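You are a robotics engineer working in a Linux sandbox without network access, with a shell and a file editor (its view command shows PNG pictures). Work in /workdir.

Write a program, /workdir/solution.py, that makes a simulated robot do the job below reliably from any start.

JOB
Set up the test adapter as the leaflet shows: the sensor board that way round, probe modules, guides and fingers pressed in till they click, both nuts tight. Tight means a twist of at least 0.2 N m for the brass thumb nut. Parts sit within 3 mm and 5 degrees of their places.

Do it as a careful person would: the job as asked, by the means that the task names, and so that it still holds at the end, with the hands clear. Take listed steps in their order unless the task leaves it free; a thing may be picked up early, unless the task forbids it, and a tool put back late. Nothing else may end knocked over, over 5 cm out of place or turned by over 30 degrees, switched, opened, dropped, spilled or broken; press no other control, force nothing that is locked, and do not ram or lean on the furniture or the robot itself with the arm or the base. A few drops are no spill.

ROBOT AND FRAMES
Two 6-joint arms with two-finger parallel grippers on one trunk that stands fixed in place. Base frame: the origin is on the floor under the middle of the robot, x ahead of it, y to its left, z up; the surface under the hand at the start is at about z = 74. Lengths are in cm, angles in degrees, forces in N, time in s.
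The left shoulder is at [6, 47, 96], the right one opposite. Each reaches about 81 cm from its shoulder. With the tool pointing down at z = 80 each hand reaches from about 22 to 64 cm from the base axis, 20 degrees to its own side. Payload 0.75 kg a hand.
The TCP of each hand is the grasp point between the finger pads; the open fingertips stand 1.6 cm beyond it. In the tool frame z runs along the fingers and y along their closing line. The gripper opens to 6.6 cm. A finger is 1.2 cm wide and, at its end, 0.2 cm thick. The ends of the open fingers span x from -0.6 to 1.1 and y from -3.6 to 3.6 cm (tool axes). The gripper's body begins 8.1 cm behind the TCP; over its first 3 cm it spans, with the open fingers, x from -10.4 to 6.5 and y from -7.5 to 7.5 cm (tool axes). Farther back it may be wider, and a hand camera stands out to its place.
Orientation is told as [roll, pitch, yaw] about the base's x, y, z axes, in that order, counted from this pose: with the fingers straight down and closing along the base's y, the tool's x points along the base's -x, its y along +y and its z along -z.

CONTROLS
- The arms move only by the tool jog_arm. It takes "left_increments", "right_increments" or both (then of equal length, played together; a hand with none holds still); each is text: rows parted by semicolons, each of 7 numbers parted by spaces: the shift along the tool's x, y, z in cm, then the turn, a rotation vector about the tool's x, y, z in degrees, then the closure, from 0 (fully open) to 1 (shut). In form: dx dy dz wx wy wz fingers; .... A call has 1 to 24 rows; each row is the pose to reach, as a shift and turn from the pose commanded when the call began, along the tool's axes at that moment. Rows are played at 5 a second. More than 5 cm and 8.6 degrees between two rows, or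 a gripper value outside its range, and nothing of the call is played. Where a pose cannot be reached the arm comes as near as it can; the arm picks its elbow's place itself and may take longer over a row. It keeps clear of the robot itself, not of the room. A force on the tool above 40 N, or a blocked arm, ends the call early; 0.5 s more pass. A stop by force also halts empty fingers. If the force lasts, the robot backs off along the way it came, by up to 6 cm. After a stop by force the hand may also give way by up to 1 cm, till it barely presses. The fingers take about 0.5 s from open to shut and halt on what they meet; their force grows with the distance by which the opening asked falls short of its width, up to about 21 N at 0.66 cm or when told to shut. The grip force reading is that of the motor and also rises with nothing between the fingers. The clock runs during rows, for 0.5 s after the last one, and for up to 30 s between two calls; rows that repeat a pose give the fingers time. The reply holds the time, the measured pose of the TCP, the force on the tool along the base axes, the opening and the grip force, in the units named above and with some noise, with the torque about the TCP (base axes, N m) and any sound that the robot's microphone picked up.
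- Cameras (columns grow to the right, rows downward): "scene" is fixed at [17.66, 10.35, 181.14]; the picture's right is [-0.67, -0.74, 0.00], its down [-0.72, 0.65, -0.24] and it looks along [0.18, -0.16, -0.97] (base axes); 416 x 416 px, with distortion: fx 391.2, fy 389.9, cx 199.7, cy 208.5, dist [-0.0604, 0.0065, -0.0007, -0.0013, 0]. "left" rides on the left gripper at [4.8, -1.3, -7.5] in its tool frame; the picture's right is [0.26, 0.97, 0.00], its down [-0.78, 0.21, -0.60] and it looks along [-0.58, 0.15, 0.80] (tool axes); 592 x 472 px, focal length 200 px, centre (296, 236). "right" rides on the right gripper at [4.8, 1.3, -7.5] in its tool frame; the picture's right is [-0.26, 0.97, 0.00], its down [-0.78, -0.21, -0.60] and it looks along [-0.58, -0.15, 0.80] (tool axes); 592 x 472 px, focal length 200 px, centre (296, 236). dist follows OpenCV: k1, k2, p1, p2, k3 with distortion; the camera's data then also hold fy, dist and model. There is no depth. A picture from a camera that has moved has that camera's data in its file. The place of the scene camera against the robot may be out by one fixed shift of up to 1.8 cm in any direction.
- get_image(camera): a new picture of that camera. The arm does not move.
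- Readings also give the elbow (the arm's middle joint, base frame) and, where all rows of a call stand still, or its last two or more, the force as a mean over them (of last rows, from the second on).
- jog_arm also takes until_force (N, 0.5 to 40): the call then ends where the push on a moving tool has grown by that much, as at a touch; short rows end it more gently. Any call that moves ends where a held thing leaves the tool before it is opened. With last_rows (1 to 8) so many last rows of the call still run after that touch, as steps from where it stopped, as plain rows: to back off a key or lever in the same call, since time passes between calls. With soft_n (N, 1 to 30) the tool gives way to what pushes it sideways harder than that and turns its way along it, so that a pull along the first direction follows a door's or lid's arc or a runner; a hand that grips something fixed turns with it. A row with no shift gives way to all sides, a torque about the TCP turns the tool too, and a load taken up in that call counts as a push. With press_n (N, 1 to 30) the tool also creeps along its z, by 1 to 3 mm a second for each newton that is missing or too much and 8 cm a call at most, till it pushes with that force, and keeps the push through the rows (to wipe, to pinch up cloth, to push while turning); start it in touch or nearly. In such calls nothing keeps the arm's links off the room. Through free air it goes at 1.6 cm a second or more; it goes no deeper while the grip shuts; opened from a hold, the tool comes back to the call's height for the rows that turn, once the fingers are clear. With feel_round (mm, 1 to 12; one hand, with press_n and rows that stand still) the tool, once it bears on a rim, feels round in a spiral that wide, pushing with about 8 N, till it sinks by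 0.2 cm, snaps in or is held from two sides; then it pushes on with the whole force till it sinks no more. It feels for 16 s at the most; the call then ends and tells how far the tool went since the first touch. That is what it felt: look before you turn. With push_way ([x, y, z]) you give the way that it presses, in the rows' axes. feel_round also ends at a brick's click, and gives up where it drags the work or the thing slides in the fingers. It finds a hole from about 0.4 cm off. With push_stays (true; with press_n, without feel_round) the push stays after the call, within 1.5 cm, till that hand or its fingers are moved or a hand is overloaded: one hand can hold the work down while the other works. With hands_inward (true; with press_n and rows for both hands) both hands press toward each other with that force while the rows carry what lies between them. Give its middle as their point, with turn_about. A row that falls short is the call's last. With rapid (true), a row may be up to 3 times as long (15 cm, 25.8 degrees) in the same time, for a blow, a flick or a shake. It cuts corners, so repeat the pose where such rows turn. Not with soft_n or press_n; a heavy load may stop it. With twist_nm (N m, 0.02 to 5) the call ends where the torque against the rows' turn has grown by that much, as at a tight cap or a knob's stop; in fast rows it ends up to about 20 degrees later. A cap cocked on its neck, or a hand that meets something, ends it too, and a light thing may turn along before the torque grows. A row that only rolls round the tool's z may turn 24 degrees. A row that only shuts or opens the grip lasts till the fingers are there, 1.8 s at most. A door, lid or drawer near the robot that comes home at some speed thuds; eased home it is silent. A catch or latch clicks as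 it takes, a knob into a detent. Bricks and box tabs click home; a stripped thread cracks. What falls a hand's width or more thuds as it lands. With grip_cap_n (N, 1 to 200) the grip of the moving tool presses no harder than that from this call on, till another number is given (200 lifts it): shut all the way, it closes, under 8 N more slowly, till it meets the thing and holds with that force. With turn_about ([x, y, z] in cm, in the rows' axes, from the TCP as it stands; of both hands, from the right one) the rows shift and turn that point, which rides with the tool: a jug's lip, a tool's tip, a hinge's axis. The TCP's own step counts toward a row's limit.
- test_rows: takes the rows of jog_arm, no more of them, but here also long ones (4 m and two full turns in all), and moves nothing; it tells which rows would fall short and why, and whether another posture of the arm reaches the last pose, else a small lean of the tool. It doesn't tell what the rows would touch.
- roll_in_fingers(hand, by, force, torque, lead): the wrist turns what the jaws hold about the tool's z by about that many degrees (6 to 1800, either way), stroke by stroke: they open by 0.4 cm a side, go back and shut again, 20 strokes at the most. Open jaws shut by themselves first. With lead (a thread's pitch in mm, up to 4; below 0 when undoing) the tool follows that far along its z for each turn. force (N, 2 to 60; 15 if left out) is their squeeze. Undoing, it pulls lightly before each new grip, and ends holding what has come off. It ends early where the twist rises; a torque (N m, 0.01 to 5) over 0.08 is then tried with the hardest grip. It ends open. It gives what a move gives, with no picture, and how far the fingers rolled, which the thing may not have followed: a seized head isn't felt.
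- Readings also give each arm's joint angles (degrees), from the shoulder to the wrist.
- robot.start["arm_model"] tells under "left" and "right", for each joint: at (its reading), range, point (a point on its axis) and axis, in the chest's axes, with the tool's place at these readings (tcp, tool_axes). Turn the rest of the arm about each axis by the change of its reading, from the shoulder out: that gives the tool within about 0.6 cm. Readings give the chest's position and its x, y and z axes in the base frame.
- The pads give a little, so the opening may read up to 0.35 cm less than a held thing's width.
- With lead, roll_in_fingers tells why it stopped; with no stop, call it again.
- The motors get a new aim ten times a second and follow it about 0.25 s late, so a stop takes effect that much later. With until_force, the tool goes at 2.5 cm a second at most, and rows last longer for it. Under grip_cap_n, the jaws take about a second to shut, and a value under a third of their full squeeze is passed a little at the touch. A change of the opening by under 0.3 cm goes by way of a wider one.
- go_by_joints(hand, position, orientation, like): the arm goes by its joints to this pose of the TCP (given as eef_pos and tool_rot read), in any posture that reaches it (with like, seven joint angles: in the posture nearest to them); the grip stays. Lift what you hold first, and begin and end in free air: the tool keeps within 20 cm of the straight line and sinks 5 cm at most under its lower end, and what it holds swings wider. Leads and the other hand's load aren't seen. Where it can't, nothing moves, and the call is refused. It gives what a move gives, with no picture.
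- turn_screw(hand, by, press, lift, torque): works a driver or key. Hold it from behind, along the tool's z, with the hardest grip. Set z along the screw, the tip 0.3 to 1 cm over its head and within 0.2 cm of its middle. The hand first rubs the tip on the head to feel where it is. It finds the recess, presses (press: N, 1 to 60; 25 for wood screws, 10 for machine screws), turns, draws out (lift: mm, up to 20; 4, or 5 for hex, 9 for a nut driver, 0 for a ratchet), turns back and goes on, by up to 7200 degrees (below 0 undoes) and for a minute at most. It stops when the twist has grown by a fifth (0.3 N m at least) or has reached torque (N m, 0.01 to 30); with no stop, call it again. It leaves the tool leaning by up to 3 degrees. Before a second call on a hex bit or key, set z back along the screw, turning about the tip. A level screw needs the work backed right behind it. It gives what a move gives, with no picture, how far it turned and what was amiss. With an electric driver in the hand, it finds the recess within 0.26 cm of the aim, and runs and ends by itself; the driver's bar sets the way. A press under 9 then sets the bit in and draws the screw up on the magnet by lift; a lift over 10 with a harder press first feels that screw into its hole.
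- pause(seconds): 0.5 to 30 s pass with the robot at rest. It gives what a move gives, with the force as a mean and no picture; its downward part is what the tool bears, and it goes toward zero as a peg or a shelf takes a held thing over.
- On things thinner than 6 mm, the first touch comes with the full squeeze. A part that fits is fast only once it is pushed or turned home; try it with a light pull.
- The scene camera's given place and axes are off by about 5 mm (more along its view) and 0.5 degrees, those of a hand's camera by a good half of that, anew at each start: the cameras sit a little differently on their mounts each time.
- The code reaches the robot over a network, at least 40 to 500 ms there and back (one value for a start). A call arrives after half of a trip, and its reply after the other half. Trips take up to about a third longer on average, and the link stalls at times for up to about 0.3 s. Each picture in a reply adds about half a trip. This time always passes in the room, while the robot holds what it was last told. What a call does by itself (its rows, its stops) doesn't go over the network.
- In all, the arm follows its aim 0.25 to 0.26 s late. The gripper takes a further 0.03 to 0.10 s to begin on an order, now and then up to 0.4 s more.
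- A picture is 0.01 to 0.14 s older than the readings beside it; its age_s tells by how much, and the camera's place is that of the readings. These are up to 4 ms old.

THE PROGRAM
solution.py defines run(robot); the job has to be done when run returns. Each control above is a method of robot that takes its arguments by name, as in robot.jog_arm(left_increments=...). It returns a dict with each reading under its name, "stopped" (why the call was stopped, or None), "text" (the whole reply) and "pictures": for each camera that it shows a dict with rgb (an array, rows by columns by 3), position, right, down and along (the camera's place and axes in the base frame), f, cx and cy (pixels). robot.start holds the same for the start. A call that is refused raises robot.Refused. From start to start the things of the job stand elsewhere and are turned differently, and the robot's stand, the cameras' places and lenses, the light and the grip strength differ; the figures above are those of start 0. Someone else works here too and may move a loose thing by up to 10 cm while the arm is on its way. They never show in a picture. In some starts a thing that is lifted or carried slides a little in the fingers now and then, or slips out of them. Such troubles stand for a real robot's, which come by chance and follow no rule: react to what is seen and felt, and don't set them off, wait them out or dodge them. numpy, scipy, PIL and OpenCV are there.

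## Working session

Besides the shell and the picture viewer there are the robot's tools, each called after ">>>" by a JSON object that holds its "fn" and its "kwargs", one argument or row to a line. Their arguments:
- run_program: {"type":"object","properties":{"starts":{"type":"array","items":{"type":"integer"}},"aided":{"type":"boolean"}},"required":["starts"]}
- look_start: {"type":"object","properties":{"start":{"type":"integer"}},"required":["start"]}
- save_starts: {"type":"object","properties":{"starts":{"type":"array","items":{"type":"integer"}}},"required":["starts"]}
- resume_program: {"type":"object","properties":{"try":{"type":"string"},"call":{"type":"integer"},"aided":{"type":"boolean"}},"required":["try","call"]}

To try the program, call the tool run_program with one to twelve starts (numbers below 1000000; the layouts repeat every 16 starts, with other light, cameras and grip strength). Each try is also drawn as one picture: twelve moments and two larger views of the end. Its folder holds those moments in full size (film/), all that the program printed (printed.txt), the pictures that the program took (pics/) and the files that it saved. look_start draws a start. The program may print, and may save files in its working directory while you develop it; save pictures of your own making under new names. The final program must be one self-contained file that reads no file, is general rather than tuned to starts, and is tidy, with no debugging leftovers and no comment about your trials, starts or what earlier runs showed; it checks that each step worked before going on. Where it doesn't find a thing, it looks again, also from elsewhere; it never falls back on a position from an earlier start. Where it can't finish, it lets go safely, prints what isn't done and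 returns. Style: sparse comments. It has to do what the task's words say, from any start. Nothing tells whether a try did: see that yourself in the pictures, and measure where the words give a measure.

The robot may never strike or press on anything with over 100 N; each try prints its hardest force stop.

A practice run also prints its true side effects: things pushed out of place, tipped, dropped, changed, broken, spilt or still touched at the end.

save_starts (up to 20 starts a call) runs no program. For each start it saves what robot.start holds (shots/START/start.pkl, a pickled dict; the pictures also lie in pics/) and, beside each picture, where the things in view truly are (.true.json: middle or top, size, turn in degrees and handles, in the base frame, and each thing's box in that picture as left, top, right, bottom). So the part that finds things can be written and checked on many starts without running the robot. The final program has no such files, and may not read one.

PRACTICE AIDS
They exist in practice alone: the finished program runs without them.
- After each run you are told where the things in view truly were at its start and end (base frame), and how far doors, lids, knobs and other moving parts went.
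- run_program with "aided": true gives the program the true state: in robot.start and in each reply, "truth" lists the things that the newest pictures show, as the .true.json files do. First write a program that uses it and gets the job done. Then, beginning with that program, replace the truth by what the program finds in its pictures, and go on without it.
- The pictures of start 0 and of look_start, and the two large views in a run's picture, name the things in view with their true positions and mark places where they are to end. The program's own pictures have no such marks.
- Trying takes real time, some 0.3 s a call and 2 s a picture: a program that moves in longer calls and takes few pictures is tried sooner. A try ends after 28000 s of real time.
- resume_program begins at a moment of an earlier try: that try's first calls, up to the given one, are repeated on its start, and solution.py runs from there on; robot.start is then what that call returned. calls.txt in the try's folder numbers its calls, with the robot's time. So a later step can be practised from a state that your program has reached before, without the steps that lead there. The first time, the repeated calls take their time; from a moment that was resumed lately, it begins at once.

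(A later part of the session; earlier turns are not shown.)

```bash
cd /workdir && cat src/e_plan.py
```

```text
# ------------------------------------------------------------ grips and room

PAD = np.array([0.5, 0.0, 1.3])
TIP_CORNERS = np.array([(-0.6, 0.0, 1.66), (1.1, 0.0, 1.66)])
HEELS, TRUNK = np.array([(-11.5, 0.0, -13.7), (0.0, 0.0, -HAND)]), 20.5


def hull(points):
    return np.asarray(points), np.unique(ConvexHull(points).equations.round(5), axis=0)


FINGER = [hull(np.vstack([corners((-0.6, 1.1), (0, 0.22), (1.66,)), corners((-2.8, 2.5), (0.4, 2.95), (-4.3, -5.9))])),
          hull(SLIDE)]
BODY = [hull(corners(*span)) for span in (
    ((-2.3, 2.1), (-7.6, 7.6), (-9.9, -7.3)), ((2.0, 6.6), (0.1, 2.9), (-9.4, -6.8)),
    ((-4.0, 3.2), (-3.4, 3.4), (-23.0, -9.8)), ((-11.5, -4.0), (-2.5, 2.5), (-13.7, -9.3)))]


def skin(shape):
    """Points on the edges and faces of a shape's solids."""
    if not hasattr(shape, 'skin'):
        points = []
        for low, high in shape.boxes:
            for axis in range(3):
                for step in (0.2, 0.7):
                    spans = [np.linspace(a, b, int((b - a) / step) + 2) if (k == axis) == (step < 0.5) else (a, b)
                             for k, (a, b) in enumerate(zip(low, high))]
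                    points.append(corners(*spans))
        for x, y, z0, z1, r in shape.drums:
            turn = np.linspace(0, 2 * np.pi, int(r * 20) + 4)
            points += [np.c_[x + r * np.cos(turn), y + r * np.sin(turn), np.full(len(turn), z)]
                       for z in np.linspace(z0, z1, int((z1 - z0) / 0.35) + 2)]
        shape.skin = np.vstack(points)
    return shape.skin


def distance_to(shape, points):
    nearest = np.full(len(points), np.inf)
    for low, high in shape.boxes:
        nearest = np.minimum(nearest, np.maximum(low - points, points - high).max(1))
    for x, y, z0, z1, r in shape.drums:
        aside = np.hypot(points[:, 0] - x, points[:, 1] - y) - r
        nearest = np.minimum(nearest, np.max([aside, z0 - points[:, 2], points[:, 2] - z1], 0))
    return nearest


class Room:
    """The solids of some things and the table, to keep the hand clear of."""

    def __init__(self, placed):
        self.placed = placed
        self.points = np.vstack([np.zeros((1, 3))] + [apply(T, skin(shape)) for shape, T in placed])

    def clearance(self, side, T, width):
        """How far the fingers and the hand's body are from the nearest solid."""
        local = apply(inv(T), self.points)
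        local = local[(np.abs(local[:, 1]) < 10) & (np.abs(local[:, 0] + 2.5) < 11.5) & (local[:, 2] < 4)]
        near = local[(np.abs(local[:, 0]) < 4) & (local[:, 2] > -9)]
        near[:, 1] = np.abs(near[:, 1]) - width / 2
        back = local[local[:, 2] < -4] * [1, -1 if side == 'left' else 1, 1]
        fingers, body = (min([3.0] + [(points @ faces[:, :3].T + faces[:, 3]).max(1).min() for _, faces in hulls
                                      if len(points)]) for points, hulls in ((near, FINGER), (back, BODY)))
        tips = apply(T, np.vstack([on_finger(FINGER[0][0], width, sign) for sign in (-1, 1)]))
        for shape, pose in self.placed:
            if norm(pose[:2, 3] - T[:2, 3]) < 16:
                fingers = min(fingers, distance_to(shape, apply(inv(pose), tips)).min())
        mirrored = np.vstack([points for points, _ in BODY]) * [1, -1 if side == 'left' else 1, 1]
        return min(fingers, tips[:, 2].min() - TABLE), min(body, apply(T, mirrored)[:, 2].min() - TABLE)

    def distance(self, shape, T):
        """How far a shape at that pose is from the nearest solid."""
        near = self.points[np.abs(self.points - T[:3, 3]).max(1) < np.abs(skin(shape)).max() * 1.5 + 5]
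        return min(5.0, distance_to(shape, apply(inv(T), near)).min()) if len(near) else 5.0


class Grip:
    """A way to hold a thing: the tool's pose in the thing's frame, and the width between the pads.

    A canted grip leans across the fingers too, to reach farther; level is the same grip without that.
    In a rough grip the thing may turn any way.
    """

    def __init__(self, point, floor, heading, tilt, width, cost, back=0.0, cant=0):
        R = rot(rz(heading)[:, 0] * cant) @ leaning(heading, tilt)
        place = point - (R @ PAD + back * rz(heading)[:, 0])[:2]
        self.pose = frame(np.r_[place, floor - abs(cant) / 55 - (TIP_CORNERS @ R.T)[:, 2].min()], R)
        self.heading, self.tilt, self.width, self.cant = heading, tilt, width, cant
        self.cost, self.cornered, self.rough = cost + (tilt / 45) ** 4 + abs(cant) / 8, heading % 90 != 0, False
        self.level = Grip(point, floor, heading, tilt, width, cost, back) if cant else self


def grips(floor, heading, width, cost=0.0, point=(0.0, 0.0), back=0.0, tilts=range(15, 56, 4), cant=0):
    """Grips at all tilts; floor is the height of the fingers' lowest corner."""
    return [Grip(np.array(point), floor, heading, tilt, width, cost, back, cant) for tilt in tilts]


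def rough_grips(shape, rest):
    """Grips from all sides and at all heights, on a thing that lies in that way."""
    points, found = apply(rest.pose, skin(shape)), []
    for floor in np.arange(0.15, max(points[:, 2].max() - 1.0, 0.2), 1.3):
        for heading in range(0, 360, 12):
            width = 2 * np.abs(points[points[:, 2] > floor] @ rz(heading)[:, 1]).max()
            for cant in (0, -14, 14) if width < OPEN - 1 else ():
                found += grips(floor + abs(cant) * (1 + width / 2) / 55, heading, width, floor, tilts=range(7, 64, 8), cant=cant)
    for grip in found:
        grip.pose, grip.rough, grip.level = inv(rest.pose) @ grip.pose, True, grip
    return found


def strain(arm, T):
    """How awkward a pose is for the arm; endless where it is out of reach."""
    if not 20 < norm(wrist_of(arm.side, T)) < 62.5 or np.hypot(*apply(T, HEELS)[:, :2].T).min() < TRUNK:
        return np.inf
    q = arm.joints(T)
    margin = np.minimum(q - LIMITS[:, 0], LIMITS[:, 1] - q).min()
    if margin < 0:
        return np.inf
    return (max(0, 40 - q[2]) / 10) ** 2 + (max(0, 20 - abs(q[4])) / 10) ** 2 + max(0, 1 - margin / 5) \
        + (q[3] / 130) ** 2 + (q[5] / 170) ** 2


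def tightness(fingers, body):
    if fingers < -0.1 or body < 0.3:
        return np.inf
    return 4 * max(0, 0.3 - fingers) + 15 * max(0, -fingers) + 2 * max(0, 1.2 - body) ** 2


def stance(arm, turns, pose, grip, room, spare, rise, bound=np.inf, pivot=0.0):
    """The cheapest tool pose for this grip on a thing at that pose, with its cost; the thing may pivot that much."""
    poses = [pose @ turn @ grip.pose for turn in turns]
    best = bound, None
    for cost, T in sorted(((strain(arm, T), T) for T in poses), key=lambda option: option[0]):
        if cost >= best[0]:
            break
        cost = max(cost, strain(arm, shifted(T, rise * UP)))
        cost += min(2.0, strain(arm, T @ frame(PAD, ry(pivot)) @ frame(-PAD))) if pivot else 0
        cost += tightness(*room.clearance(arm.side, T, grip.width + spare)) if cost < best[0] else 0
        best = (cost, T) if cost < best[0] else best
    return best if best[1] is not None else (np.inf, None)


# --------------------------------------------------------- kinds and their seats

class Rest:
    """A way for a thing to lie; pose leads from a level frame on its support to the thing's own."""

    def __init__(self, pose, spots, grips, span, steady=True):
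        self.pose, self.spots, self.grips, self.span, self.steady = pose, spots, grips, span, steady


class Kind:
    """A sort of part: its shape, the turns that leave it the same, and the ways it can lie, upright first."""

    def __init__(self, name, shape, spots, grips=(), turns=(0, 180), steady=True):
        self.name, self.shape, self.turns = name, shape, [frame(turn=rz(angle)) for angle in turns]
        self.round, self.foot = len(turns) > 2, -skin(shape)[:, 2].min()
        span = 0 if self.round else 360 // len(turns)
        self.rests = [Rest(frame(self.foot * UP), [(colour, points + self.foot * UP, weight)
                                                   for colour, points, weight in spots], grips, span, steady)]

    def fallen(self, colour, size, turns, details=None):
        """Adds the ways in which a small part of that body size may lie after a fall; details colour its other solids."""
        self.paint = list(zip((colour,) + (details or 2 * (colour,)), solids(self.shape)))
        for turn in turns:
            middle = turn @ (0, 0, size[2] / 2)
            pose = frame(np.r_[-middle[:2], -(skin(self.shape) @ turn.T)[:, 2].min()], turn)
            extent, height = np.abs(turn @ size), middle[2] + pose[2, 3]
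            inverted, own = turn[2, 2] < -0.5, []
            for heading in (0, 90, 180, 270):
                endwise = abs(rz(heading)[:, 1] @ turn[:, 2]) > 0.5
                width = np.ptp(skin(self.shape)[:, 2]) if endwise else np.abs(rz(heading)[:, 1]) @ extent
                if not (endwise and self.round):
                    own += grips(max(0.12, height - 0.8), heading, width, 2.0 * endwise,
                                 tilts=range(-15, 35, 12) if endwise else range(-50, 56, 7))
            for grip in own:
                grip.pose = inv(pose) @ grip.pose
            self.rests.append(Rest(pose, blob(colour, extent[:2], height), own,
                                   0 if inverted and self.round else 180 if inverted else 360, not inverted))
        return self


class Thing:
    """A part on the table; astray tells that it isn't where pose says, and fumbles how often it got away from a grip."""

    def __init__(self, kind, pose, holder=None):
        self.kind, self.pose, self.holder, self.rest = kind, pose, holder, kind.rests[0]
        self.astray, self.done, self.fumbles = False, False, 0


def blob(colour, size, z):
    """The coloured spots of a small part."""
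    around = rim((0, 0), np.add(size, 1.7), z)
    return [(colour, patch((0, 0), np.multiply(size, 0.85), z), 2.0), (colour, around, -1.0), ('mat', around, 0.5)]


def slab(colour, size, z, inner=None):
    """The coloured spots of a large part."""
    inner = patch((0, 0), size, z, (3, 10)) if inner is None else inner
    return [(colour, inner, 2.0), ('mat', rim((0, 0), np.add(size, 2.2), z / 2, 24), 1.0)]


ROUND = range(-180, 180, 12)
ON_SIDE, ON_END, INVERTED = rx(90), ry(90), rx(180)
POCKETS = corners((-2.9, 2.9), (7.2, 2.4, -2.4, -7.2), (1.2,))
STANDS = corners((0,), (4.5, 0, -4.5), (4.2,))

LEAFLET = Kind('leaflet', leaflet_shape(), [
    ('white', patch((2.5, 0), (3, 40), 0, (3, 16)), 2.0), ('mat', patch((-1.2, 0), (0, 40), 0, (1, 16)), 1.5),
    ('mat', corners((1.0,), (-24, -23, 23, 24), (0,)), 0.7)], turns=(0,))
BASE = Kind('base', base_shape(), [('grey', patch((0, 0), (9, 23), 0, (4, 10)), 2.0),
                                   ('mat', rim((0, 0), np.array([11.5, 25.5]), -1, 24), 1.5)])
TRAY = Kind('tray', tray_shape(), slab('black', (10, 18), 1.2, np.vstack([
    patch((0, 0), (0, 18), 1.2, (1, 8)), patch((0, 0), (10, 14.4), 1.2, (4, 3))])))
STAND = Kind('finger stand', block_shape(), slab('black', (5.8, 12.8), 4.0, corners((-1.8, 1.8), range(-5, 6, 2), (3.6,)))
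             + [('black', STANDS + 1.3 * UP, -0.4)])
RACK = Kind('plate rack', rack_shape(), [
    ('black', corners((-4.6, -3.6, 3.8, 4.8), (-4.8, -4.2, 4.2, 4.8), (0.9,)), 2.0),
    ('black', corners((-4.6, -3.6, 3.8, 4.8), (-5.7, -3.3, 3.3, 5.7), (0.9,)), -1.0)])
CARRIER = Kind('carrier', carrier_shape(), slab('white', (5.6, 21.6), PLATE, np.vstack([
    corners((-1.9, 0, 1.9), (-10, -8.3, -6.6, 6.6, 8.3, 10), (PLATE,)), corners((-2.2, 2.2), range(-4, 5, 2), (PLATE,))]))
    + [('white', patch((0, 0), (0, 10), 0.4, (1, 5)), -0.7)],
    grips(0.1, 0, 5.04, point=(0, 8.28)) + grips(0.1, 0, 5.04, point=(0, -8.28)))
BOARD = Kind('sensor board', board_shape(), [
    ('green', corners((-1.5, 0, 1.5), (-3.7, -2.5, 2.3, 3.8, 5.3), (0.16,)), 2.0),
    ('green', rim((0, 0), np.array([6.2, 14]), 0), -1.0), ('white', patch((0, 0), (2, 2.6), 1.5, (2, 2)), 0.5),
    ('blue', patch((0, -5.4), (3, 0), 1, (3, 1)), 1.0)],
    sum((grips(0.4, heading + half, width, cost) for half in (0, 180)
         for heading, width, cost in ((0, 3.0, 0), (90, 2.4, 0), (38.6, 3.84, 0.5), (-38.6, 3.84, 0.5))), []), (0,))
BAR = Kind('bar', bridge_shape(), slab('brown', (3.6, 21.6), BRIDGE),
           sum((grips(0.1, 90, 3.6, 0.3 * s, (0, -s)) for s in (0, 2, 3, 4, 6)), [])
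           + sum((grips(0.1, 90, 3.7, tilts=range(-15, 46, 10), cant=cant) for cant in (0, -7, 7, -13, 13, -19, 19)), []))
MODULE_GRIPS = grips(1.6, 0, 0.6, back=-0.1) + grips(1.6, 90, 1.6, 2.5, back=-0.2) \
    + grips(1.6, 64, 1.7, 1.5, back=-0.2) + grips(1.6, -64, 1.7, 1.5, back=-0.2)
RED, BLUE, YELLOW = (Kind(colour + ' probe module', module_shape(), blob(colour, (2.6, 1.5), 0.7), MODULE_GRIPS)
                     .fallen(colour, (2.6, 1.5, 1.4), (ON_SIDE, ON_END, INVERTED), ('black', None))
                     for colour in ('red', 'blue', 'yellow'))
GUIDE = Kind('guide', guide_shape(), blob('black', (3.2, 1.2), 0.7), grips(0.15, 0, 1.2) + grips(0.2, 90, 3.2)
             + grips(0.15, 69.6, 3.39, 0.5) + grips(0.15, -69.6, 3.39, 0.5)).fallen('black', (3.2, 1.2, 1.2), (ON_SIDE, ON_END))
SHORT_SLEEVE = Kind('short sleeve', sleeve_shape(SHORT), blob('black', (1.7, 1.7), 0.9), grips(0.4, 0, 1.76),
                    ROUND).fallen('black', (1.76, 1.76, SHORT), (ON_SIDE,))
TALL_SLEEVE = Kind('tall sleeve', sleeve_shape(TALL), [
    ('grey', rim((0, 0), np.full(2, 1.1), TALL, 8), 2.0), ('grey', rim((0, 0), np.full(2, 3.4), TALL), -1.0),
    ('mat', rim((0, 0), np.full(2, 4.4), 1.5), 0.5)], grips(1.3, 0, 1.76), ROUND).fallen('grey', (1.76, 1.76, TALL), (ON_SIDE,))
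NUT = Kind('nut', nut_shape(), blob('yellow', (2.3, 2.3), 0.9), grips(0.3, 0, 2.5), ROUND) \
    .fallen('yellow', (2.5, 2.5, 1.4), (ON_SIDE, INVERTED))
WHITE_PIN, ORANGE_PIN = (Kind(name + ' finger', pin_shape(length), blob(colour, (1.5, 1.5), 0.9), grips(0.25, 0, 1.6), ROUND, False)
                         .fallen(colour, (1.6, 1.6, 1.4), (ON_SIDE, INVERTED))
                         for name, colour, length in (('white', 'grey', 3.8), ('orange', 'orange', 2.4)))


class Seat:
    """A part's place on the base plate.

    The part may first touch at entry above it, is led down by reach from there, and is in its hole once it
    has sunk by depth. The fingers need room down to release above the seat. Host is the part that has the
    hole. The hand aims by beyond past the hole's middle, and still pushes with keep while the fingers open.
    """

    def __init__(self, kind, y, z, way, entry, reach, depth, release=0.0, host=None, beyond=0.0, keep=3.5):
        self.kind, self.pose, self.way, self.host = kind, frame((0, y, z)), way, host
        self.entry, self.reach, self.depth, self.release = entry, reach, depth, release
        self.beyond, self.keep, self.thing, self.filled, self.strokes = beyond, keep, None, False, []


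def leaflet_steps():
    deck, top = SHORT + PLATE, SHORT + PLATE + TALL + BRIDGE
    return [
        [Seat(kind, (2.5 - k) * 1.9, 0, 'click', 0.7, 0.1, 0.22, beyond=0.13, keep=-1.5)
         for k, kind in enumerate((RED, BLUE, YELLOW, YELLOW, RED, BLUE))],
        [Seat(SHORT_SLEEVE, y, 0, 'slip_on', STUD_TOP, 0.6, 0.35, 0.1) for y in (-STUD, STUD)],
        [Seat(CARRIER, 0, SHORT, 'span', STUD_TOP - SHORT, 0.5, 0.3, 0.3)],
        [Seat(GUIDE, y, deck, 'click', 0.6, 0.1, 0.22, host=CARRIER) for y in (-6.83, 6.83)],
        [Seat(BOARD, 0, deck, 'slip_on', 1.15, 0.6, 0.35, host=CARRIER)],
        [Seat(TALL_SLEEVE, y, deck, 'slip_on', STUD_TOP - deck, 0.6, 0.35, 0.1) for y in (-STUD, STUD)],
        [Seat(BAR, 0, top - BRIDGE, 'span', STUD_TOP - top + BRIDGE, 0.5, 0.3, 0.3)],
        [Seat(NUT, y, top, 'slip_on', STUD_TOP - top, 0.6, 0.3, 0.8) for y in (-STUD, STUD)],
        [Seat(kind, y, top, 'click', kind.foot, 0.6, 0.4, host=BAR)
         for kind, y in ((WHITE_PIN, 4.2), (ORANGE_PIN, 0), (WHITE_PIN, -4.2))]]
```

```bash
cd /workdir && cat src/g_hands.py
```

```text
# ------------------------------------------------------- picking and carrying

class Hold:
    """A planned or made grip on a thing; pose is the thing's in the tool's frame, and goal where it is to go.

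    With a rest, the goal is a place on the table on the way; without, it is the seat in the base plate's frame.
    """

    def __init__(self, arm, thing, grip, source, goal, rest=None):
        self.arm, self.thing, self.grip, self.source, self.goal, self.rest = arm, thing, grip, source, goal, rest
        self.pose, self.width, self.rough = inv(grip.pose), grip.width, grip.rough
        self.anchor, self.turned, self.tries = None, 0.0, 0

    @property
    def place(self):
        return self.arm.pose @ self.pose

    @property
    def empty(self):
        return self.arm.width < 0.2

    def mistrust(self):
        """Notes that the thing hangs in some unknown way, and so has to go back to the table."""
        self.rough, self.goal, self.rest, self.width = True, None, self.thing.rest, self.arm.width + 0.2

    def tool(self, T):
        return T @ inv(self.pose)


class Hands(Bench):
    """Chooses grips, picks things up and puts them down."""

    def stances(self, thing, pose, grips, spare, rise, pivot=0.0):
        """For each arm and grip that suit the thing at that pose: the cost, the tool's pose and no rest."""
        room = Room(self.placed(thing) + [(thing.kind.shape, pose)])
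        found = {(arm, grip): stance(arm, thing.kind.turns[:1 if grip.rough else None], pose, grip, room, spare, rise, pivot=pivot)
                 for arm in self.arms for grip in grips}
        return {key: (cost + key[1].cost, T, None) for key, (cost, T) in found.items() if T is not None}

    def cheapest(self, thing, pose, ends, bound=np.inf):
        """Of the grips that suit the end of a move, the best for the thing at that pose too: its cost and the move."""
        room, best = Room(self.placed(thing) + [(thing.kind.shape, pose)]), (bound, None)
        for (arm, grip), (cost, there, rest) in sorted(ends.items(), key=lambda item: item[1][0]):
            if cost < best[0]:
                more, here = stance(arm, thing.kind.turns, pose, grip, room, 1.2, 4, best[0] - cost)
                if here is not None:
                    best = cost + more, Hold(arm, thing, grip, here, there @ inv(grip.level.pose), rest)
        return best if best[1] else (np.inf, None)

    def free_places(self, thing, rest):
        """Poses on the bare mat, well clear of the other things."""
        room, poses = Room(self.placed(thing)), []
        outline = apply(rest.pose, skin(thing.kind.shape)[::7]) * [1, 1, 0]
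        outline = np.vstack([outline + step for step in corners((-1.5, 1.5), (-1.5, 1.5), (0,))])
        for place in corners(np.arange(29, 52, 4.4), np.arange(-30, 31, 5), (TABLE,)):
            for yaw in range(0, max(rest.span, 1), 30):
                level = frame(place, rz(yaw))
                if apply(level, outline)[:, 0].min() > 23 and tint(self.scene, 'mat', apply(level, outline)[None])[0] > 0.9 \
                        and room.distance(thing.kind.shape, level @ rest.pose) > 3.5:
                    poses.append(level @ rest.pose)
        return poses

    def relay(self, thing, onward, bounds):
        """Ends of moves on the table, for the arms and grips in bounds, from which the onward moves can be made.

        onward holds the ends of these for each way to lie; an end has to cost less than its bound.
        """
        ends, bounds, base = {}, dict(bounds), self.rig.base()
        for rest in [rest for rest in onward if rest.steady and onward[rest] and bounds]:
            for pose in self.free_places(thing, rest):
                more = 0.02 * (norm(gap(pose, thing.pose)[:2]) + norm(gap(pose, base)[:2]))
                more += self.cheapest(thing, pose, onward[rest], max(bounds.values()) - more)[0]
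                room = Room(self.placed(thing) + [(thing.kind.shape, pose)])
                for (arm, grip), bound in bounds.items():
                    if more + grip.cost < bound:
                        cost, T = stance(arm, thing.kind.turns, pose, grip.level, room, 1.2, 4, bound - more - grip.cost)
                        if T is not None:
                            ends[arm, grip] = more + grip.cost + cost, T, rest
                            bounds[arm, grip] = ends[arm, grip][0] - 0.1
            if ends:
                break
        return ends

    def salvage(self, thing):
        """A move by any grip, for a thing that lies awkwardly; it has no goal yet."""
        found = self.stances(thing, thing.pose, rough_grips(thing.kind.shape, thing.rest), 0.6, 4)
        if not found:
            thing.astray = True
            self.misses.append((thing.rest, thing.pose))
            raise Halt('no grip gets at the %s' % thing.kind.name)
        (arm, grip), (_, T, _) = min(found.items(), key=lambda item: item[1][0] + 0.3 * item[0][1].width)
        dbg('salvage', arm.side, grip.heading, grip.tilt, grip.width)
        return Hold(arm, thing, grip, T, None, thing.rest)

    def plan(self, thing, seat):
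        """The next move of a thing: to its seat, or else to a place on the table from which it can go on."""
        if thing.fumbles > 1 and thing.holder is None and thing.kind not in TOPS:
            return self.salvage(thing)
        base, rests = self.rig.base(), thing.kind.rests
        goal = base @ shifted(seat.pose, seat.release * UP)

        def at_seat(rest):
            return self.stances(thing, goal, [grip for grip in rest.grips if not grip.cant], 0.3,
                                seat.entry + 2 - seat.release, 5.0 * (seat.way == 'click'))

        cost, hold = self.cheapest(thing, thing.pose, at_seat(thing.rest))
        dbg('plan', thing.kind.name, 'direct %.2f' % cost, hold and (hold.arm.side, hold.grip.heading, hold.grip.tilt))
        if hold:
            hold.goal = shifted(inv(base) @ hold.goal, -seat.release * UP)
        if cost < 4.3:
            return hold
        bound, onward = np.clip(cost - 2.5, 4.3, 25), {rest: at_seat(rest) for rest in rests}
        if not any(onward.values()):
            raise Halt('no hand gets to the seat of the %s' % thing.kind.name)
        starts = {key: bound - start[0] + key[1].cost
                  for key, start in self.stances(thing, thing.pose, thing.rest.grips, 1.2, 4).items()}
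        hold = self.cheapest(thing, thing.pose, self.relay(thing, onward, starts))[1] or hold
        for rest in [rest for rest in [thing.rest] + rests[1:2] if rest.steady and starts]:
            if hold is None:
                ends = self.relay(thing, onward, {(arm, grip): 16 for arm in self.arms for grip in rest.grips})
                hold = self.cheapest(thing, thing.pose, self.relay(thing, {rest: ends}, starts))[1]
        if hold is None:
            return self.salvage(thing)
        dbg(hold.rest and say('  staged', rests.index(hold.rest), hold.arm.side, hold.grip.heading, hold.grip.tilt, hold.grip.cant, hold.goal[:3, 3], '%.0f' % yaw_of(hold.goal @ inv(hold.rest.pose))))
        return hold

    def opening(self, arm, T, widths, margin):
        """The widest of these openings at which the fingers have room."""
        room, widths = Room(self.placed()), np.minimum(widths, OPEN)
        clear = np.array([room.clearance(arm.side, T, width)[0] for width in widths])
        return widths[clear >= min(margin, clear[0] - 0.03)].max()

    def pick(self, hold, lift):
        arm, thing, grip = hold.arm, hold.thing, hold.grip
        own, T = inv(thing.pose) @ hold.source, hold.source
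        width = self.opening(arm, T, grip.width + np.array([1.2, 1.7, 2.2]) - 0.6 * grip.rough, 0.4)
        thing.fumbles += 1
        self.widen(arm, width)
        for _ in range(2):
            self.go(arm, shifted(T, 4 * UP))
            if not grip.rough:
                self.sight(arm, thing)
            T, before = thing.pose @ own, T
            if norm(gap(before, T)[:2]) < 0.9:
                break
        if strain(arm, T) == np.inf or min(Room(self.placed()).clearance(arm.side, T, width - 0.2)) < -0.25:
            raise Halt('the %s needs another grip' % thing.kind.name)
        arm.slide(arm.hover(T, PAD, 1.8, 0.16))
        arm.fingers(0, 4)
        dbg('grip', '%.2f of %.2f' % (arm.width, grip.width), gap(T, arm.pose))
        if grip.rough and arm.width > 0.3:
            hold.mistrust()
        if not -0.38 < arm.width - hold.width < 0.25:
            thing.astray = arm.width < 0.5 or thing.holder is None
            self.misses.append((thing.rest, thing.pose))
            arm.fingers(width)
            raise Halt('the grip on the %s went wrong' % thing.kind.name)
        hold.pose = shifted(inv(grip.pose), (apply(inv(arm.pose) @ T, PAD) - PAD) * [1, 0, 1])
        self.hold, thing.holder, thing.fumbles = hold, None, 0
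        arm.move(shifted(arm.pose, lift * UP), 1.5)
        if self.inspect(arm.look()) < (0.25 if thing.kind in TOPS or thing.kind is GUIDE else 0.42):
            hold.mistrust()

    def inspect(self, view):
        """Measures how the thing sits between the pads, where it can slide and pivot; returns how well that was seen."""
        hold, pad = self.hold, frame(PAD)
        if hold.empty:
            raise Halt('the %s has left the fingers' % hold.thing.kind.name)
        if hold.rough:
            return 1.0
        if hold.arm.width < hold.width - 0.9:
            hold.mistrust()
            raise Halt('the %s has slid round in the fingers' % hold.thing.kind.name)
        own = hold.grip.pose @ pad
        step = between(pad, hold.pose @ own) * [1, 0, 1, 0, 1, 0]
        step[:3] = step[:3] if hold.anchor is None else hold.anchor
        prior = nudge(pad, step) @ inv(own)

        def measure(slide, pivot, twist=0.25):
            cov = np.linalg.inv(carried(spread(slide, 0.03, slide, twist, pivot, twist), inv(pad) @ prior))
            cov[4:, 4:] += np.diag([(hold.grip.cant / 2) ** 2, 4.0 * hold.grip.cornered])
            return locate(view, hold.thing.kind.shape, hold.arm.pose @ prior, np.linalg.inv(cov), self.placed())

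        fit = first = measure(*((0.14, 1.5) if hold.anchor is None else (0.06, 4.0)))
        for play in ((0.4, 10.0), (0.25, 15.0, 6.0), (0.5, 30.0)):
            other = measure(*play)
            fit = other if other.share > fit.share + 0.1 and other.count > fit.count else fit
            if fit.share > 0.62:
                break
        hold.pose = inv(hold.arm.pose) @ fit.pose
        step = between(pad, hold.pose @ own)
        hold.turned = norm(step[3:])
        if fit is not first or hold.anchor is None:
            hold.anchor = step[:3] * [1, 0, 1]
        dbg('  held %.2f %.2f n %d' % (first.share, fit.share, fit.count), step, hold.arm.width, snap('held', view, [(hold.thing.kind.shape, fit.pose)]))
        return fit.share

    def let_go(self, pose):
        """Opens the fingers as far as there is room and draws the hand back; the thing is then at that pose."""
        hold, arm = self.hold, self.hold.arm
        width = self.opening(arm, arm.pose, hold.width + np.array([0.5, 0.8, 1.1, 1.4]), 0.15)
        arm.fingers(width)
        dbg('  release %.2f %.2f' % (width, arm.width))
        if arm.width > width + 0.15:
            arm.fingers(arm.width + 0.4)
        hold.thing.pose, hold.thing.rest, self.hold = pose, hold.rest or hold.thing.kind.rests[0], None
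        away = shifted(arm.pose, 2 * UP - 2 * arm.pose[:3, 2])
        try:
            arm.move(away, 1.5)
        except Halt:  # the robot may halt as the fingers lose touch with the thing
            arm.move(away, 1.5)

    def put_down(self):
        """Sets the held thing on the table: level, or as it hangs if it has turned too far in the fingers."""
        hold, arm = self.hold, self.hold.arm

        def on_table():
            planned, T = hold.goal @ hold.grip.level.pose, hold.tool(hold.goal)
            if hold.grip.cant or strain(arm, T) > strain(arm, planned) + 3 or norm(gap(planned, T)[3:]) > 15:
                T = planned
            lowest = apply(T, np.vstack([TIP_CORNERS, apply(hold.pose, skin(hold.thing.kind.shape))]))[:, 2].min()
            return shifted(T, (TABLE - lowest) * UP)

        self.go(arm, shifted(on_table(), 2.5 * UP))
        self.inspect(arm.look())
        arm.slide(arm.hover(on_table(), PAD, 0.8, 0.4) + 0.12)
        dbg('put', gap(arm.pose, on_table()), arm.reply[arm.side + '_ft_force'])
        askew = norm(gap(hold.goal, hold.place)[3:5]) > 20 + abs(hold.grip.cant)
        hold.thing.astray = askew or hold.rough or not hold.rest.steady
        self.let_go(shifted(hold.goal, (hold.place - hold.goal)[:3, 3] * [1, 1, 0]))

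    def set_aside(self):
        """Puts the held thing on the table, where the hand can get at it again with ease."""
        hold, room = self.hold, Room(self.placed())
        handy, kind = sided(hold.arm.side, frame((38, -14, TABLE))), hold.thing.kind
        for rest in [hold.rest] if hold.rough else sorted(kind.rests, key=lambda rest: not rest.steady):
            for pose in sorted(self.free_places(hold.thing, rest), key=lambda T: norm(gap(T, handy)[:2])):
                T = stance(hold.arm, kind.turns, pose, hold.grip.level, room, 1.2, 4, 2.5, 10.0)[1]
                if T is not None:
                    hold.goal, hold.rest = T @ inv(hold.grip.level.pose), rest
                    return self.put_down()
        raise Halt('there is no room for the %s' % kind.name)

    def recover(self):
        """Brings the hand into free air after a mishap; returns whether it has lost or given up what it held."""
        arm, hold = self.active, self.hold
        if arm is None:
            return False
        arm.take(self.robot.pause(seconds=1.0))
        if hold and hold.empty:
            hold.thing.pose, hold.thing.astray, self.hold = hold.place, True, None
        if hold is None and arm.closure == 1 and arm.width > 0.4:
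            arm.fingers(arm.width + 1)
        on_stud = self.hold and norm(hold.place[:2, 3] - self.rig.base()[:2, 3]) < 11
        rise = self.rig.base()[2, 3] + STUD_TOP + hold.thing.kind.foot + 1.2 - hold.place[2, 3] if on_stud else 0
        try:
            arm.move(shifted(arm.pose, np.clip(max(rise, 83 - arm.pose[2, 3]), 1.5, 11) * UP), 1.2)
        except Halt:
            if self.hold is None:
                raise
            hold.thing.astray = True
            self.let_go(hold.place)
        if self.hold:
            self.inspect(arm.look())
        return self.hold is not hold
```

```bash
cd /workdir && cat src/h_job.py
```

```text
# -------------------------------------------------------------------- the job

PROBES = ((0, 0), (0, 0), (-0.12, 0), (0.12, 0), (0, 0.12), (0, -0.12), (-0.24, 0), (0.24, 0), (0, 0.24), (0, -0.24))
NUDGES = ((4, 0), (7, 0), (6, 4), (6, -4), (8, 0))
SHOVES = ((4, 0), (7, 0), (10, 0), (10, -5), (13, 0), (13, 5), (13, -4), (16, 0), (16, 7), (16, -5), (20, 0), (20, -6))
NAIL = np.array([1.0, 0.0, 1.68])
PITCH, TIGHT = 0.125, 0.26
ATTEMPTS = 12


class Job(Hands):
    """Carries out the leaflet's steps."""

    def __init__(self, robot):
        super().__init__(robot)
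        self.mark = self.unheard = 0

    def clicked(self):
        """Whether the part in work has clicked and not come loose again."""
        return self.heard[self.mark:][-1:] == ['snap']

    def line_up(self, arm, view, seat):
        """The base plate's pose in this view, told by the part that has the seat's hole."""
        base = self.every(BASE)[0]
        T = self.rig.learn_base(arm, view, BASE.shape, self.in_view(base))
        T = self.rig.base() if T is None else T
        for thing in self.things:
            thing.pose = self.rig.base() @ inv(base.pose) @ thing.pose if thing.done else thing.pose
        base.pose = self.rig.base()
        dbg('  base', between(base.pose, T))
        if seat.host:
            host = self.every(seat.host)[0]
            own = inv(base.pose) @ host.pose
            fit = refine(view, host.kind.shape, T @ own, T @ own, spread(0.1, 0.1, 0.04, 0.15, 0.15, 0.3),
                         self.in_view(host), (4, 3, 2, 2))
            dbg('  host %.2f' % fit.share, between(T @ own, fit.pose))
            T = fit.pose @ inv(own) if fit.share > 0.4 else T
        return T

    def take_aim(self, seat):
        """Measures the held part and its seat in one picture; returns the part's goal."""
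        view = self.hold.arm.look()
        goal = self.line_up(self.hold.arm, view, seat) @ self.hold.goal
        self.inspect(view)
        return goal

    def offset(self, goal, point):
        return apply(self.hold.place, point) - apply(goal, point)

    def across(self, probe):
        """A level shift that is told outward from the shoulder and to the left of that."""
        out = self.hold.arm.outward(self.hold.arm.pose)
        return probe[0] * out + probe[1] * np.cross(UP, out)

    def enter(self, seat, foot, tipped=np.eye(4)):
        """Pecks with the part's foot till it sinks into its hole; returns the goal and the sideways aim."""
        hold, arm = self.hold, self.hold.arm
        self.go(arm, hold.tool(shifted(self.rig.base() @ hold.goal @ tipped, (seat.entry + 2) * UP)))
        goal = self.take_aim(seat)
        for k, probe in enumerate(PROBES):
            aside = self.across(probe) + seat.beyond * unit(arm.pose[:3, 2] * [1, 1, 0])
            T = hold.tool(shifted(goal @ tipped, aside + seat.entry * UP))
            if strain(arm, T) > 4 + strain(arm, goal @ hold.grip.pose) or hold.turned > (8 if hold.grip.cornered else 30):
                raise Halt('the %s has turned too far in the fingers' % seat.kind.name)
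            arm.slide(arm.hover(T, apply(hold.pose, foot), 0.6, 0.06) + seat.reach)
            dbg('land', probe, self.offset(goal, foot) - seat.entry * UP, arm.reply[arm.side + '_ft_force'][2], between(goal @ tipped, hold.place)[3:])
            q, on_aim = arm.q, norm((self.offset(goal, foot) - aside)[:2]) < 0.45
            for down, outward in NUDGES:
                if on_aim and self.offset(goal, foot)[2] > seat.entry - seat.depth:
                    arm.push(q, down, outward, apply(hold.place, foot))
                    on_aim = self.offset(goal, foot)[2] < seat.entry + 0.07 + 0.03 * k
                    dbg('   push', down, outward, self.offset(goal, foot) - seat.entry * UP, arm.reply[arm.side + '_ft_force'][2])
            felt, enough = seat.entry - self.offset(goal, foot)[2], seat.depth / (1 if seat.entry > 1 else 2)
            goal = self.take_aim(seat)
            seen, lean = self.offset(goal, foot), lean_of(inv(goal @ tipped) @ hold.place)
            dbg('   seen', seen - seat.entry * UP, 'lean %.1f' % lean)
            if self.clicked() or min(felt, (seat.entry - seen[2]) / 0.7) > enough and norm(seen[:2]) < 0.45 and lean < 7:
                return goal, seen * [1, 1, 0] / 2
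        raise Halt('the %s does not go into its hole' % seat.kind.name)

    def lower(self, seat, goal, aside, height):
        """Leads the held part down its studs or hole; where it catches, it is lifted a little and led down anew."""
        hold, arm = self.hold, self.hold.arm

        def above():
            return hold.place[2, 3] - goal[2, 3]

        for probe in PROBES[1:6]:
            if any(probe):
                arm.move(shifted(arm.pose, 0.7 * UP), 0.6)
            for h in np.linspace(above(), height, int(max(above() - height, 0) / 1.6) + 2)[1:]:
                arm.move(hold.tool(shifted(goal, aside + self.across(probe) + h * UP)), 0.6)
                dbg('  lower %.2f' % h, gap(goal, hold.place), arm.reply[arm.side + '_ft_force'])
                if above() - h + 0.05 * arm.reply[arm.side + '_ft_force'][2] > 0.85:
                    break
            if above() < height + 0.7 or self.clicked():
                return
        if above() > seat.entry - 0.6 or seat.way != 'span':
            raise Halt('the %s jams' % seat.kind.name)

    def bear(self, arm, shoves, travel, keep=3.5):
        """Pushes down, and to and fro, ever harder till it clicks or the hand has sunk that far; then eases off to keep."""
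        q, floor = arm.q, arm.pose[2, 3] - travel
        point = apply(arm.pose, PAD)
        for down, outward in shoves:
            if self.clicked() or arm.pose[2, 3] < floor:
                break
            arm.push(q, down, outward, point)
            dbg('   bear', down, outward, apply(arm.pose, PAD) - point, arm.reply[arm.side + '_ft_force'])
        arm.push(arm.q, keep, 0, point)

    def click(self, seat):
        """Pushes the part home; one that is down but silent is held askew, and rights itself in a loosened grip."""
        hold, arm = self.hold, self.hold.arm
        goal, aside = self.enter(seat, -seat.kind.foot * UP)
        if seat.entry > 1.5:
            self.lower(seat, goal, aside, 0.3)
        for loosen in (False, True):
            if loosen:
                dbg('  loosen', gap(goal, hold.place))
                arm.fingers(arm.width + 0.6)
                arm.fingers(0, 4)
            self.bear(arm, SHOVES[:len(SHOVES) if loosen else -2], hold.place[2, 3] - goal[2, 3] + 0.6, seat.keep)
            if self.clicked():
                return
            if hold.place[2, 3] - goal[2, 3] > (0.3 if seat.entry < 1 else 1.0):
                raise Halt('the %s does not go home' % seat.kind.name)

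    def slip_on(self, seat):
        self.lower(seat, *self.enter(seat, np.zeros(3)), seat.release)

    def span(self, seat):
        """Puts a plate on both studs: the hole near the hand first, then the far one."""
        hold, arm = self.hold, self.hold.arm
        side = 1 if apply(hold.grip.pose, PAD - (0, 0, 2))[1] > 0 else -1
        hinge = frame((0, side * STUD, 0))

        def tipped(lift, swing=0.0):
            return hinge @ frame(turn=rz(swing) @ rx(-side * lift)) @ inv(hinge)

        goal, aside = self.enter(seat, hinge[:3, 3], tipped(3))
        bias = 0.0
        for swing in (0, 0, 0.6, -0.6, 1.2, -1.2, 1.8, -1.8):
            arm.move(hold.tool(shifted(goal @ tipped(2.5, swing - bias), aside + (seat.entry - 0.7) * UP)), 0.5)
            arm.move(hold.tool(shifted(goal @ tipped(-0.3, swing - bias), aside + (seat.entry - 0.8) * UP)), 0.5)
            bias += 0.6 * (between(goal, hold.place)[5] - swing)
            goal = self.take_aim(seat)
            dbg('level', swing, '%.2f' % bias, self.offset(goal, hinge[:3, 3]) - seat.entry * UP, self.offset(goal, -hinge[:3, 3]) - seat.entry * UP)
            if self.offset(goal, -hinge[:3, 3])[2] < seat.entry - 0.4:
                return self.lower(seat, goal, aside, seat.release)
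        raise Halt('the %s does not go over the far stud' % seat.kind.name)

    def examine(self, seat):
        """Looks at a part that was let go over its seat; returns its pose in the seat's frame."""
        thing, arm = seat.thing, self.active
        if arm is None or norm(gap(arm.pose, thing.pose)[:2]) > 16:
            arm = self.vantage(thing.pose[:2, 3], 22.0)
        if arm is None:
            raise Halt('no camera gets a view of the %s' % thing.kind.name)
        view, least, thing.astray = arm.look(), 0.72 if thing.astray else 0.52, True
        goal = self.line_up(arm, view, seat) @ seat.pose
        goal = min((goal @ turn for turn in thing.kind.turns), key=lambda T: norm(between(T, thing.pose)[3:]))
        tip, turn = (1.5, 0.7) if thing.kind in TOPS else (3.0, 0.01 if thing.kind.round else 3.0)
        top = min(seat.entry + 0.3, gap(goal, thing.pose)[2] + (2.5 if thing.kind in TOPS else 0.9))
        tries = [(goal, 0.2)] + [(shifted(goal, h * UP), 0.35) for h in np.arange(0.5, top, 0.7)]
        if seat.entry < 1:
            tries += [(goal @ frame((0, 0, -0.2), rot(lean)) @ frame(0.7 * UP), 0.2)
                      for lean in ((11, 0, 0), (-11, 0, 0), (22, 0, 0), (-22, 0, 0), (0, 12, 0), (0, -12, 0))]
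        fits = [locate(view, thing.kind.shape, T, spread(0.1, 0.1, up, tip, tip, turn), self.placed()) for T, up in tries]
        fit = max(fits, key=lambda f: min(1.0, f.count / 8) * f.share + 0.07 * (f is fits[0])
                  + 0.2 * colour_match(view, thing, f.pose))
        dbg('examine', ['%.2f' % f.share for f in fits], '%d' % fit.count, 'tint %.2f' % colour_match(view, thing, fit.pose), between(goal, fit.pose), self.heard[self.mark:], snap('examine', view, [(thing.kind.shape, fit.pose)]))
        if fit.share + 0.4 * min(colour_match(view, thing, fit.pose), 0.5) < least:
            seat.filled = False
            raise Halt('the %s is not on its seat' % thing.kind.name)
        thing.pose, thing.astray = fit.pose, False
        return inv(goal) @ fit.pose

    def press(self, seat, spot):
        """Presses on a spot of a part with the shut fingers."""
        thing = seat.thing
        room, point, options = Room(self.placed(thing)), apply(thing.pose, spot), []
        for arm in self.arms:
            for heading in range(-180, 180, 15):
                for tilt in range(15, 48, 4):
                    R = leaning(heading, tilt)
                    T = frame(point - R @ NAIL, R)
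                    options.append((max(strain(arm, T), strain(arm, shifted(T, 2 * UP))) + (tilt / 35) ** 4
                                    + (arm is not self.active), arm, T))
        options = sorted(options, key=lambda option: option[0])[:40]
        cost, arm, T = min(((cost + tightness(*np.subtract(room.clearance(arm.side, shifted(T, -0.4 * UP), 0.0), 0.15)), arm, T)
                            for cost, arm, T in options), key=lambda option: option[0])
        dbg('press', arm.side, '%.2f' % cost, '%.0f %.0f' % (yaw_of(T @ frame(turn=DOWN)), 180 - lean_of(T)))
        if cost == np.inf:
            raise Halt('no finger gets to the %s' % thing.kind.name)
        self.widen(arm, 0.0)
        self.go(arm, shifted(T, 2.2 * UP))
        self.examine(seat)
        T = shifted(T, apply(thing.pose, spot) - point)
        if norm(apply(thing.pose, spot) - point) < 0.6:
            arm.slide(arm.hover(T, NAIL, 0.7, 0.12) + 0.1)
            dbg('  touch', gap(T, arm.pose), arm.reply[arm.side + '_ft_force'])
            self.bear(arm, SHOVES if seat.host is BAR else SHOVES[:3], 1.6)
        arm.move(shifted(arm.pose, 2 * UP - 1.5 * arm.pose[:3, 2]), 1.0)
        self.widen(arm, 3.0)

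    def finish(self, seat):
        """Checks a part that was let go, and presses it down where it has not clicked or hangs on a stud."""
        kind = seat.kind
        top = np.array([0.65 * kind.round * (seat.way != 'click'), 0, skin(kind.shape)[:, 2].max()])
        spots = [np.array([0, y, TOPS[kind]]) for y in (-7.7, 7.7)] if seat.way == 'span' else [top]
        for attempt in range(4):
            off = self.examine(seat)
            if kind is NUT:
                return self.tighten(seat)
            high = max(spots, key=lambda spot: apply(off, spot)[2])
            level = apply(off, high)[2] - high[2] < 0.25 and lean_of(off) < 4.5 + 3 * (kind not in TOPS)
            if self.clicked() if seat.way == 'click' else level and norm(off[:2, 3]) < 0.5:
                return
            if attempt == 3 or norm(off[:2, 3]) > 0.5 or seat.way == 'click' and not (seat.host and lean_of(off) < 12):
                break
            seat.filled = False
            self.press(seat, high)
            seat.filled = True
        seat.filled = False
        raise Halt('the %s does not sit right' % kind.name)

    def wrench(self, nut, low):
        """The arm and grip that turn a nut best, and the headings from and to which they can."""
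        room = Room(self.placed(nut))
        for limit, least in ((1.0, 45), (3.5, 20)):
            options = []
            for arm in self.arms:
                ahead = np.degrees(np.arctan2(*arm.outward(frame(low))[1::-1]))
                for grip in NUT.rests[0].grips[:7]:
                    good = [h for h in ahead + np.arange(-55, 56, 5)
                            if all(strain(arm, frame(low + up * UP, rz(h)) @ grip.pose) < limit for up in (-0.2, 1.2))
                            and min(room.clearance(arm.side, frame(low, rz(h)) @ grip.pose, 3.6)) > 0.2]
                    if good and least <= round(np.ptp(good)) < 5 * len(good):
                        options.append((np.ptp(good) - 2.5 * grip.tilt, arm, grip, good[-1], good[0]))
            if options:
                return max(options, key=lambda option: option[0])[1:]
        raise Halt('no hand can turn the nut')

    def tighten(self, seat):
        """Turns the nut down stroke by stroke, till the wrist has felt it tight on the bar in two of them."""
        nut, low = seat.thing, apply(self.rig.base(), seat.pose[:3, 3])
        arm, grip, first, last = self.wrench(nut, low)
        place, heights, twists = nut.pose[:3, 3].copy(), [], []
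        dbg('tighten', arm.side, grip.tilt, first, last)

        def tool(heading, up=0.0):
            return frame(place + up * UP, rz(heading)) @ grip.pose

        def arc(start, end, sink):
            path = [arm.q]
            for heading in np.linspace(start, end, int(abs(end - start) / 7.2) + 2)[1:]:
                path.append(arm.joints(tool(heading, -sink), path[-1]))
            return path[1:]

        self.widen(arm, 3.7)
        self.go(arm, tool(first, 2.5))
        for stroke in range(int(4500 / (first - last))):
            stalled = len(heights) > 6 and heights[-6] - place[2] < 0.08
            near = place[2] - low[2] < (0.5 if stalled else 0.27)
            if stroke % 3 == 0 or near:
                view = arm.look()
                low = apply(self.line_up(arm, view, seat), seat.pose[:3, 3])
                fit = locate(view, NUT.shape, frame(np.r_[low[:2], place[2]]), spread(0.06, 0.06, 0.15, 0.7, 0.7, 0.01))
                if fit.share > 0.45 and abs(fit.pose[2, 3] - place[2]) < 0.3:
                    place, nut.pose = np.r_[(low[:2] + fit.pose[:2, 3]) / 2, max(fit.pose[2, 3], low[2])], fit.pose
                dbg('stroke', stroke, 'h %.2f %.2f share %.2f' % (place[2] - low[2], fit.pose[2, 3] - low[2], fit.share), stroke % 9 or snap('nut', view, [(NUT.shape, fit.pose)]))
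            if stroke == 0:
                arm.slide(arm.hover(tool(first), PAD, 1.5, 0.15))
            heights.append(place[2])
            if len(heights) > 15 and heights[-15] - place[2] < 0.05:
                break
            steps, hard = np.linspace(first, last, int((first - last) / 14) + 2 if near else 2), 0
            for start, end in zip(steps, steps[1:]):
                arm.follow(arc(start, end, 0.12), 0.0 if start == first else None)
                if arm.width < 1.8:
                    raise Halt('the fingers miss the nut')
                twists.append(arm.reply[arm.side + '_moment'] @ arm.pose[:3, 2] / arm.pose[2, 2])
                hard += near and twists[-1] - min(np.median(twists), 0) > TIGHT
                dbg(near and say('    tw %.2f %d' % (twists[-1], hard), arm.width, arm.reply[arm.side + '_ft_force']))
                if hard > 1:
                    break
            seat.strokes.append(hard)
            if sum(seat.strokes[-3:]) > 2:
                arm.follow([arm.q], 3.7)
                return arm.move(shifted(arm.pose, 2 * UP - 2 * arm.pose[:3, 2]), 1.5)
            place[2] -= PITCH * (first - last) / 360 * (not near)
            arm.follow(arc(end, first, 0.0), 3.7)
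        raise Halt('the nut does not get tight')

    def fetch(self, seat):
        """Picks the seat's part up, by way of the table where it needs another hand or grip."""
        if seat.thing is None:
            spare = [thing for thing in self.every(seat.kind) if not thing.done]
            seat.thing = max(spare, key=lambda thing: thing.pose[1, 3] * np.sign(seat.pose[1, 3] + 0.1))
        thing = seat.thing
        for _ in range(6):
            if self.hold is None:
                for lost in (thing.holder, thing):
                    if lost and lost.astray:
                        self.find(lost)
                home = self.rig.base() @ seat.pose
                fitted = norm(gap(home, thing.pose)[:2]) < 1
                self.pick(self.plan(thing, seat), max(3.5, thing.kind.foot * bool(thing.holder) + 1.6,
                                                      fitted * (seat.entry + 1.5 + gap(thing.pose, home)[2])))
            if self.hold.rest is None:
                return
            if self.hold.goal is None:
                self.set_aside()
            else:
                self.put_down()
        raise Halt('the %s cannot be brought to its seat' % thing.kind.name)

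    def settle(self, seat):
        """Notes that a part is in its place."""
        seat.thing.done = True
        if seat.kind is not NUT:
            seat.thing.pose = min((self.rig.base() @ seat.pose @ turn for turn in seat.kind.turns),
                                  key=lambda T: norm(between(T, seat.thing.pose)[3:]))

    def install(self, seat):
        self.mark = len(self.heard)
        for attempt in range(ATTEMPTS):
            dbg('=====', seat.kind.name, seat.pose[:3, 3], 'attempt', attempt, 'call', self.robot.n)
            try:
                if attempt:
                    if self.recover():  # a part that got away over its seat may have fallen into place
                        seat.filled = norm(gap(self.rig.base() @ seat.pose, seat.thing.pose)[:2]) < 2.5
                    if self.hold and self.hold.rest is None and self.hold.tries > (not seat.kind.rests[0].steady):
                        self.set_aside()
                if not seat.filled:
                    self.fetch(seat)
                    self.mark, self.hold.tries = len(self.heard), self.hold.tries + 1
                    getattr(self, seat.way)(seat)
                    seat.filled = True
                    self.let_go(self.hold.place)
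                self.finish(seat)
                return self.settle(seat)
            except (Halt, self.robot.Refused, np.linalg.LinAlgError) as why:
                print('%s: %s' % (seat.kind.name, why))
                dbg('HALT', why)
        raise Halt('the %s could not be fitted' % seat.kind.name)

    def secure(self, seats):
        """Presses guides or fingers home again if fewer clicks hold than should; one that has come out is fitted anew."""
        fast = [seat for seat in seats if seat.way == 'click' and seat.thing and seat.thing.done]
        uppermost = BAR if self.every(BAR)[0].done else CARRIER

        def lacking():
            return len(fast) - self.heard.count('snap') + self.heard.count('pop') - self.unheard

        for seat in 2 * [seat for seat in reversed(fast) if seat.host is uppermost]:
            if lacking() > 0:
                dbg('===== secure guide', seat.pose[:3, 3], 'attempt 0 call', self.robot.n)
                try:
                    self.mark = len(self.heard)
                    self.press(seat, skin(seat.kind.shape)[:, 2].max() * UP)
                    self.settle(seat)
                except (Halt, self.robot.Refused) as why:
                    print(why)
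                    dbg('HALT', why)
                    self.recover()
                if not seat.filled:
                    seat.thing.done = False
                    self.install(seat)
        self.unheard += lacking()

    def withdraw(self):
        """Puts down what is held and takes the hands away."""
        for action in (self.recover, lambda: self.hold and self.set_aside(),
                       lambda: self.active and self.go(self.active, sided(self.active.side, ASIDE))):
            try:
                action()
            except (Halt, self.robot.Refused) as why:
                print(why)


def run(robot):
    job, seats = Job(robot), sum(leaflet_steps(), [])
    try:
        job.survey()
        for seat in seats:
            job.install(seat)
            job.secure(seats)
    except Exception as why:
        print('Stopped: %s. Not done: %s.' % (why, ', '.join(
            seat.kind.name for seat in seats if not (seat.thing and seat.thing.done))))
    job.withdraw()
```

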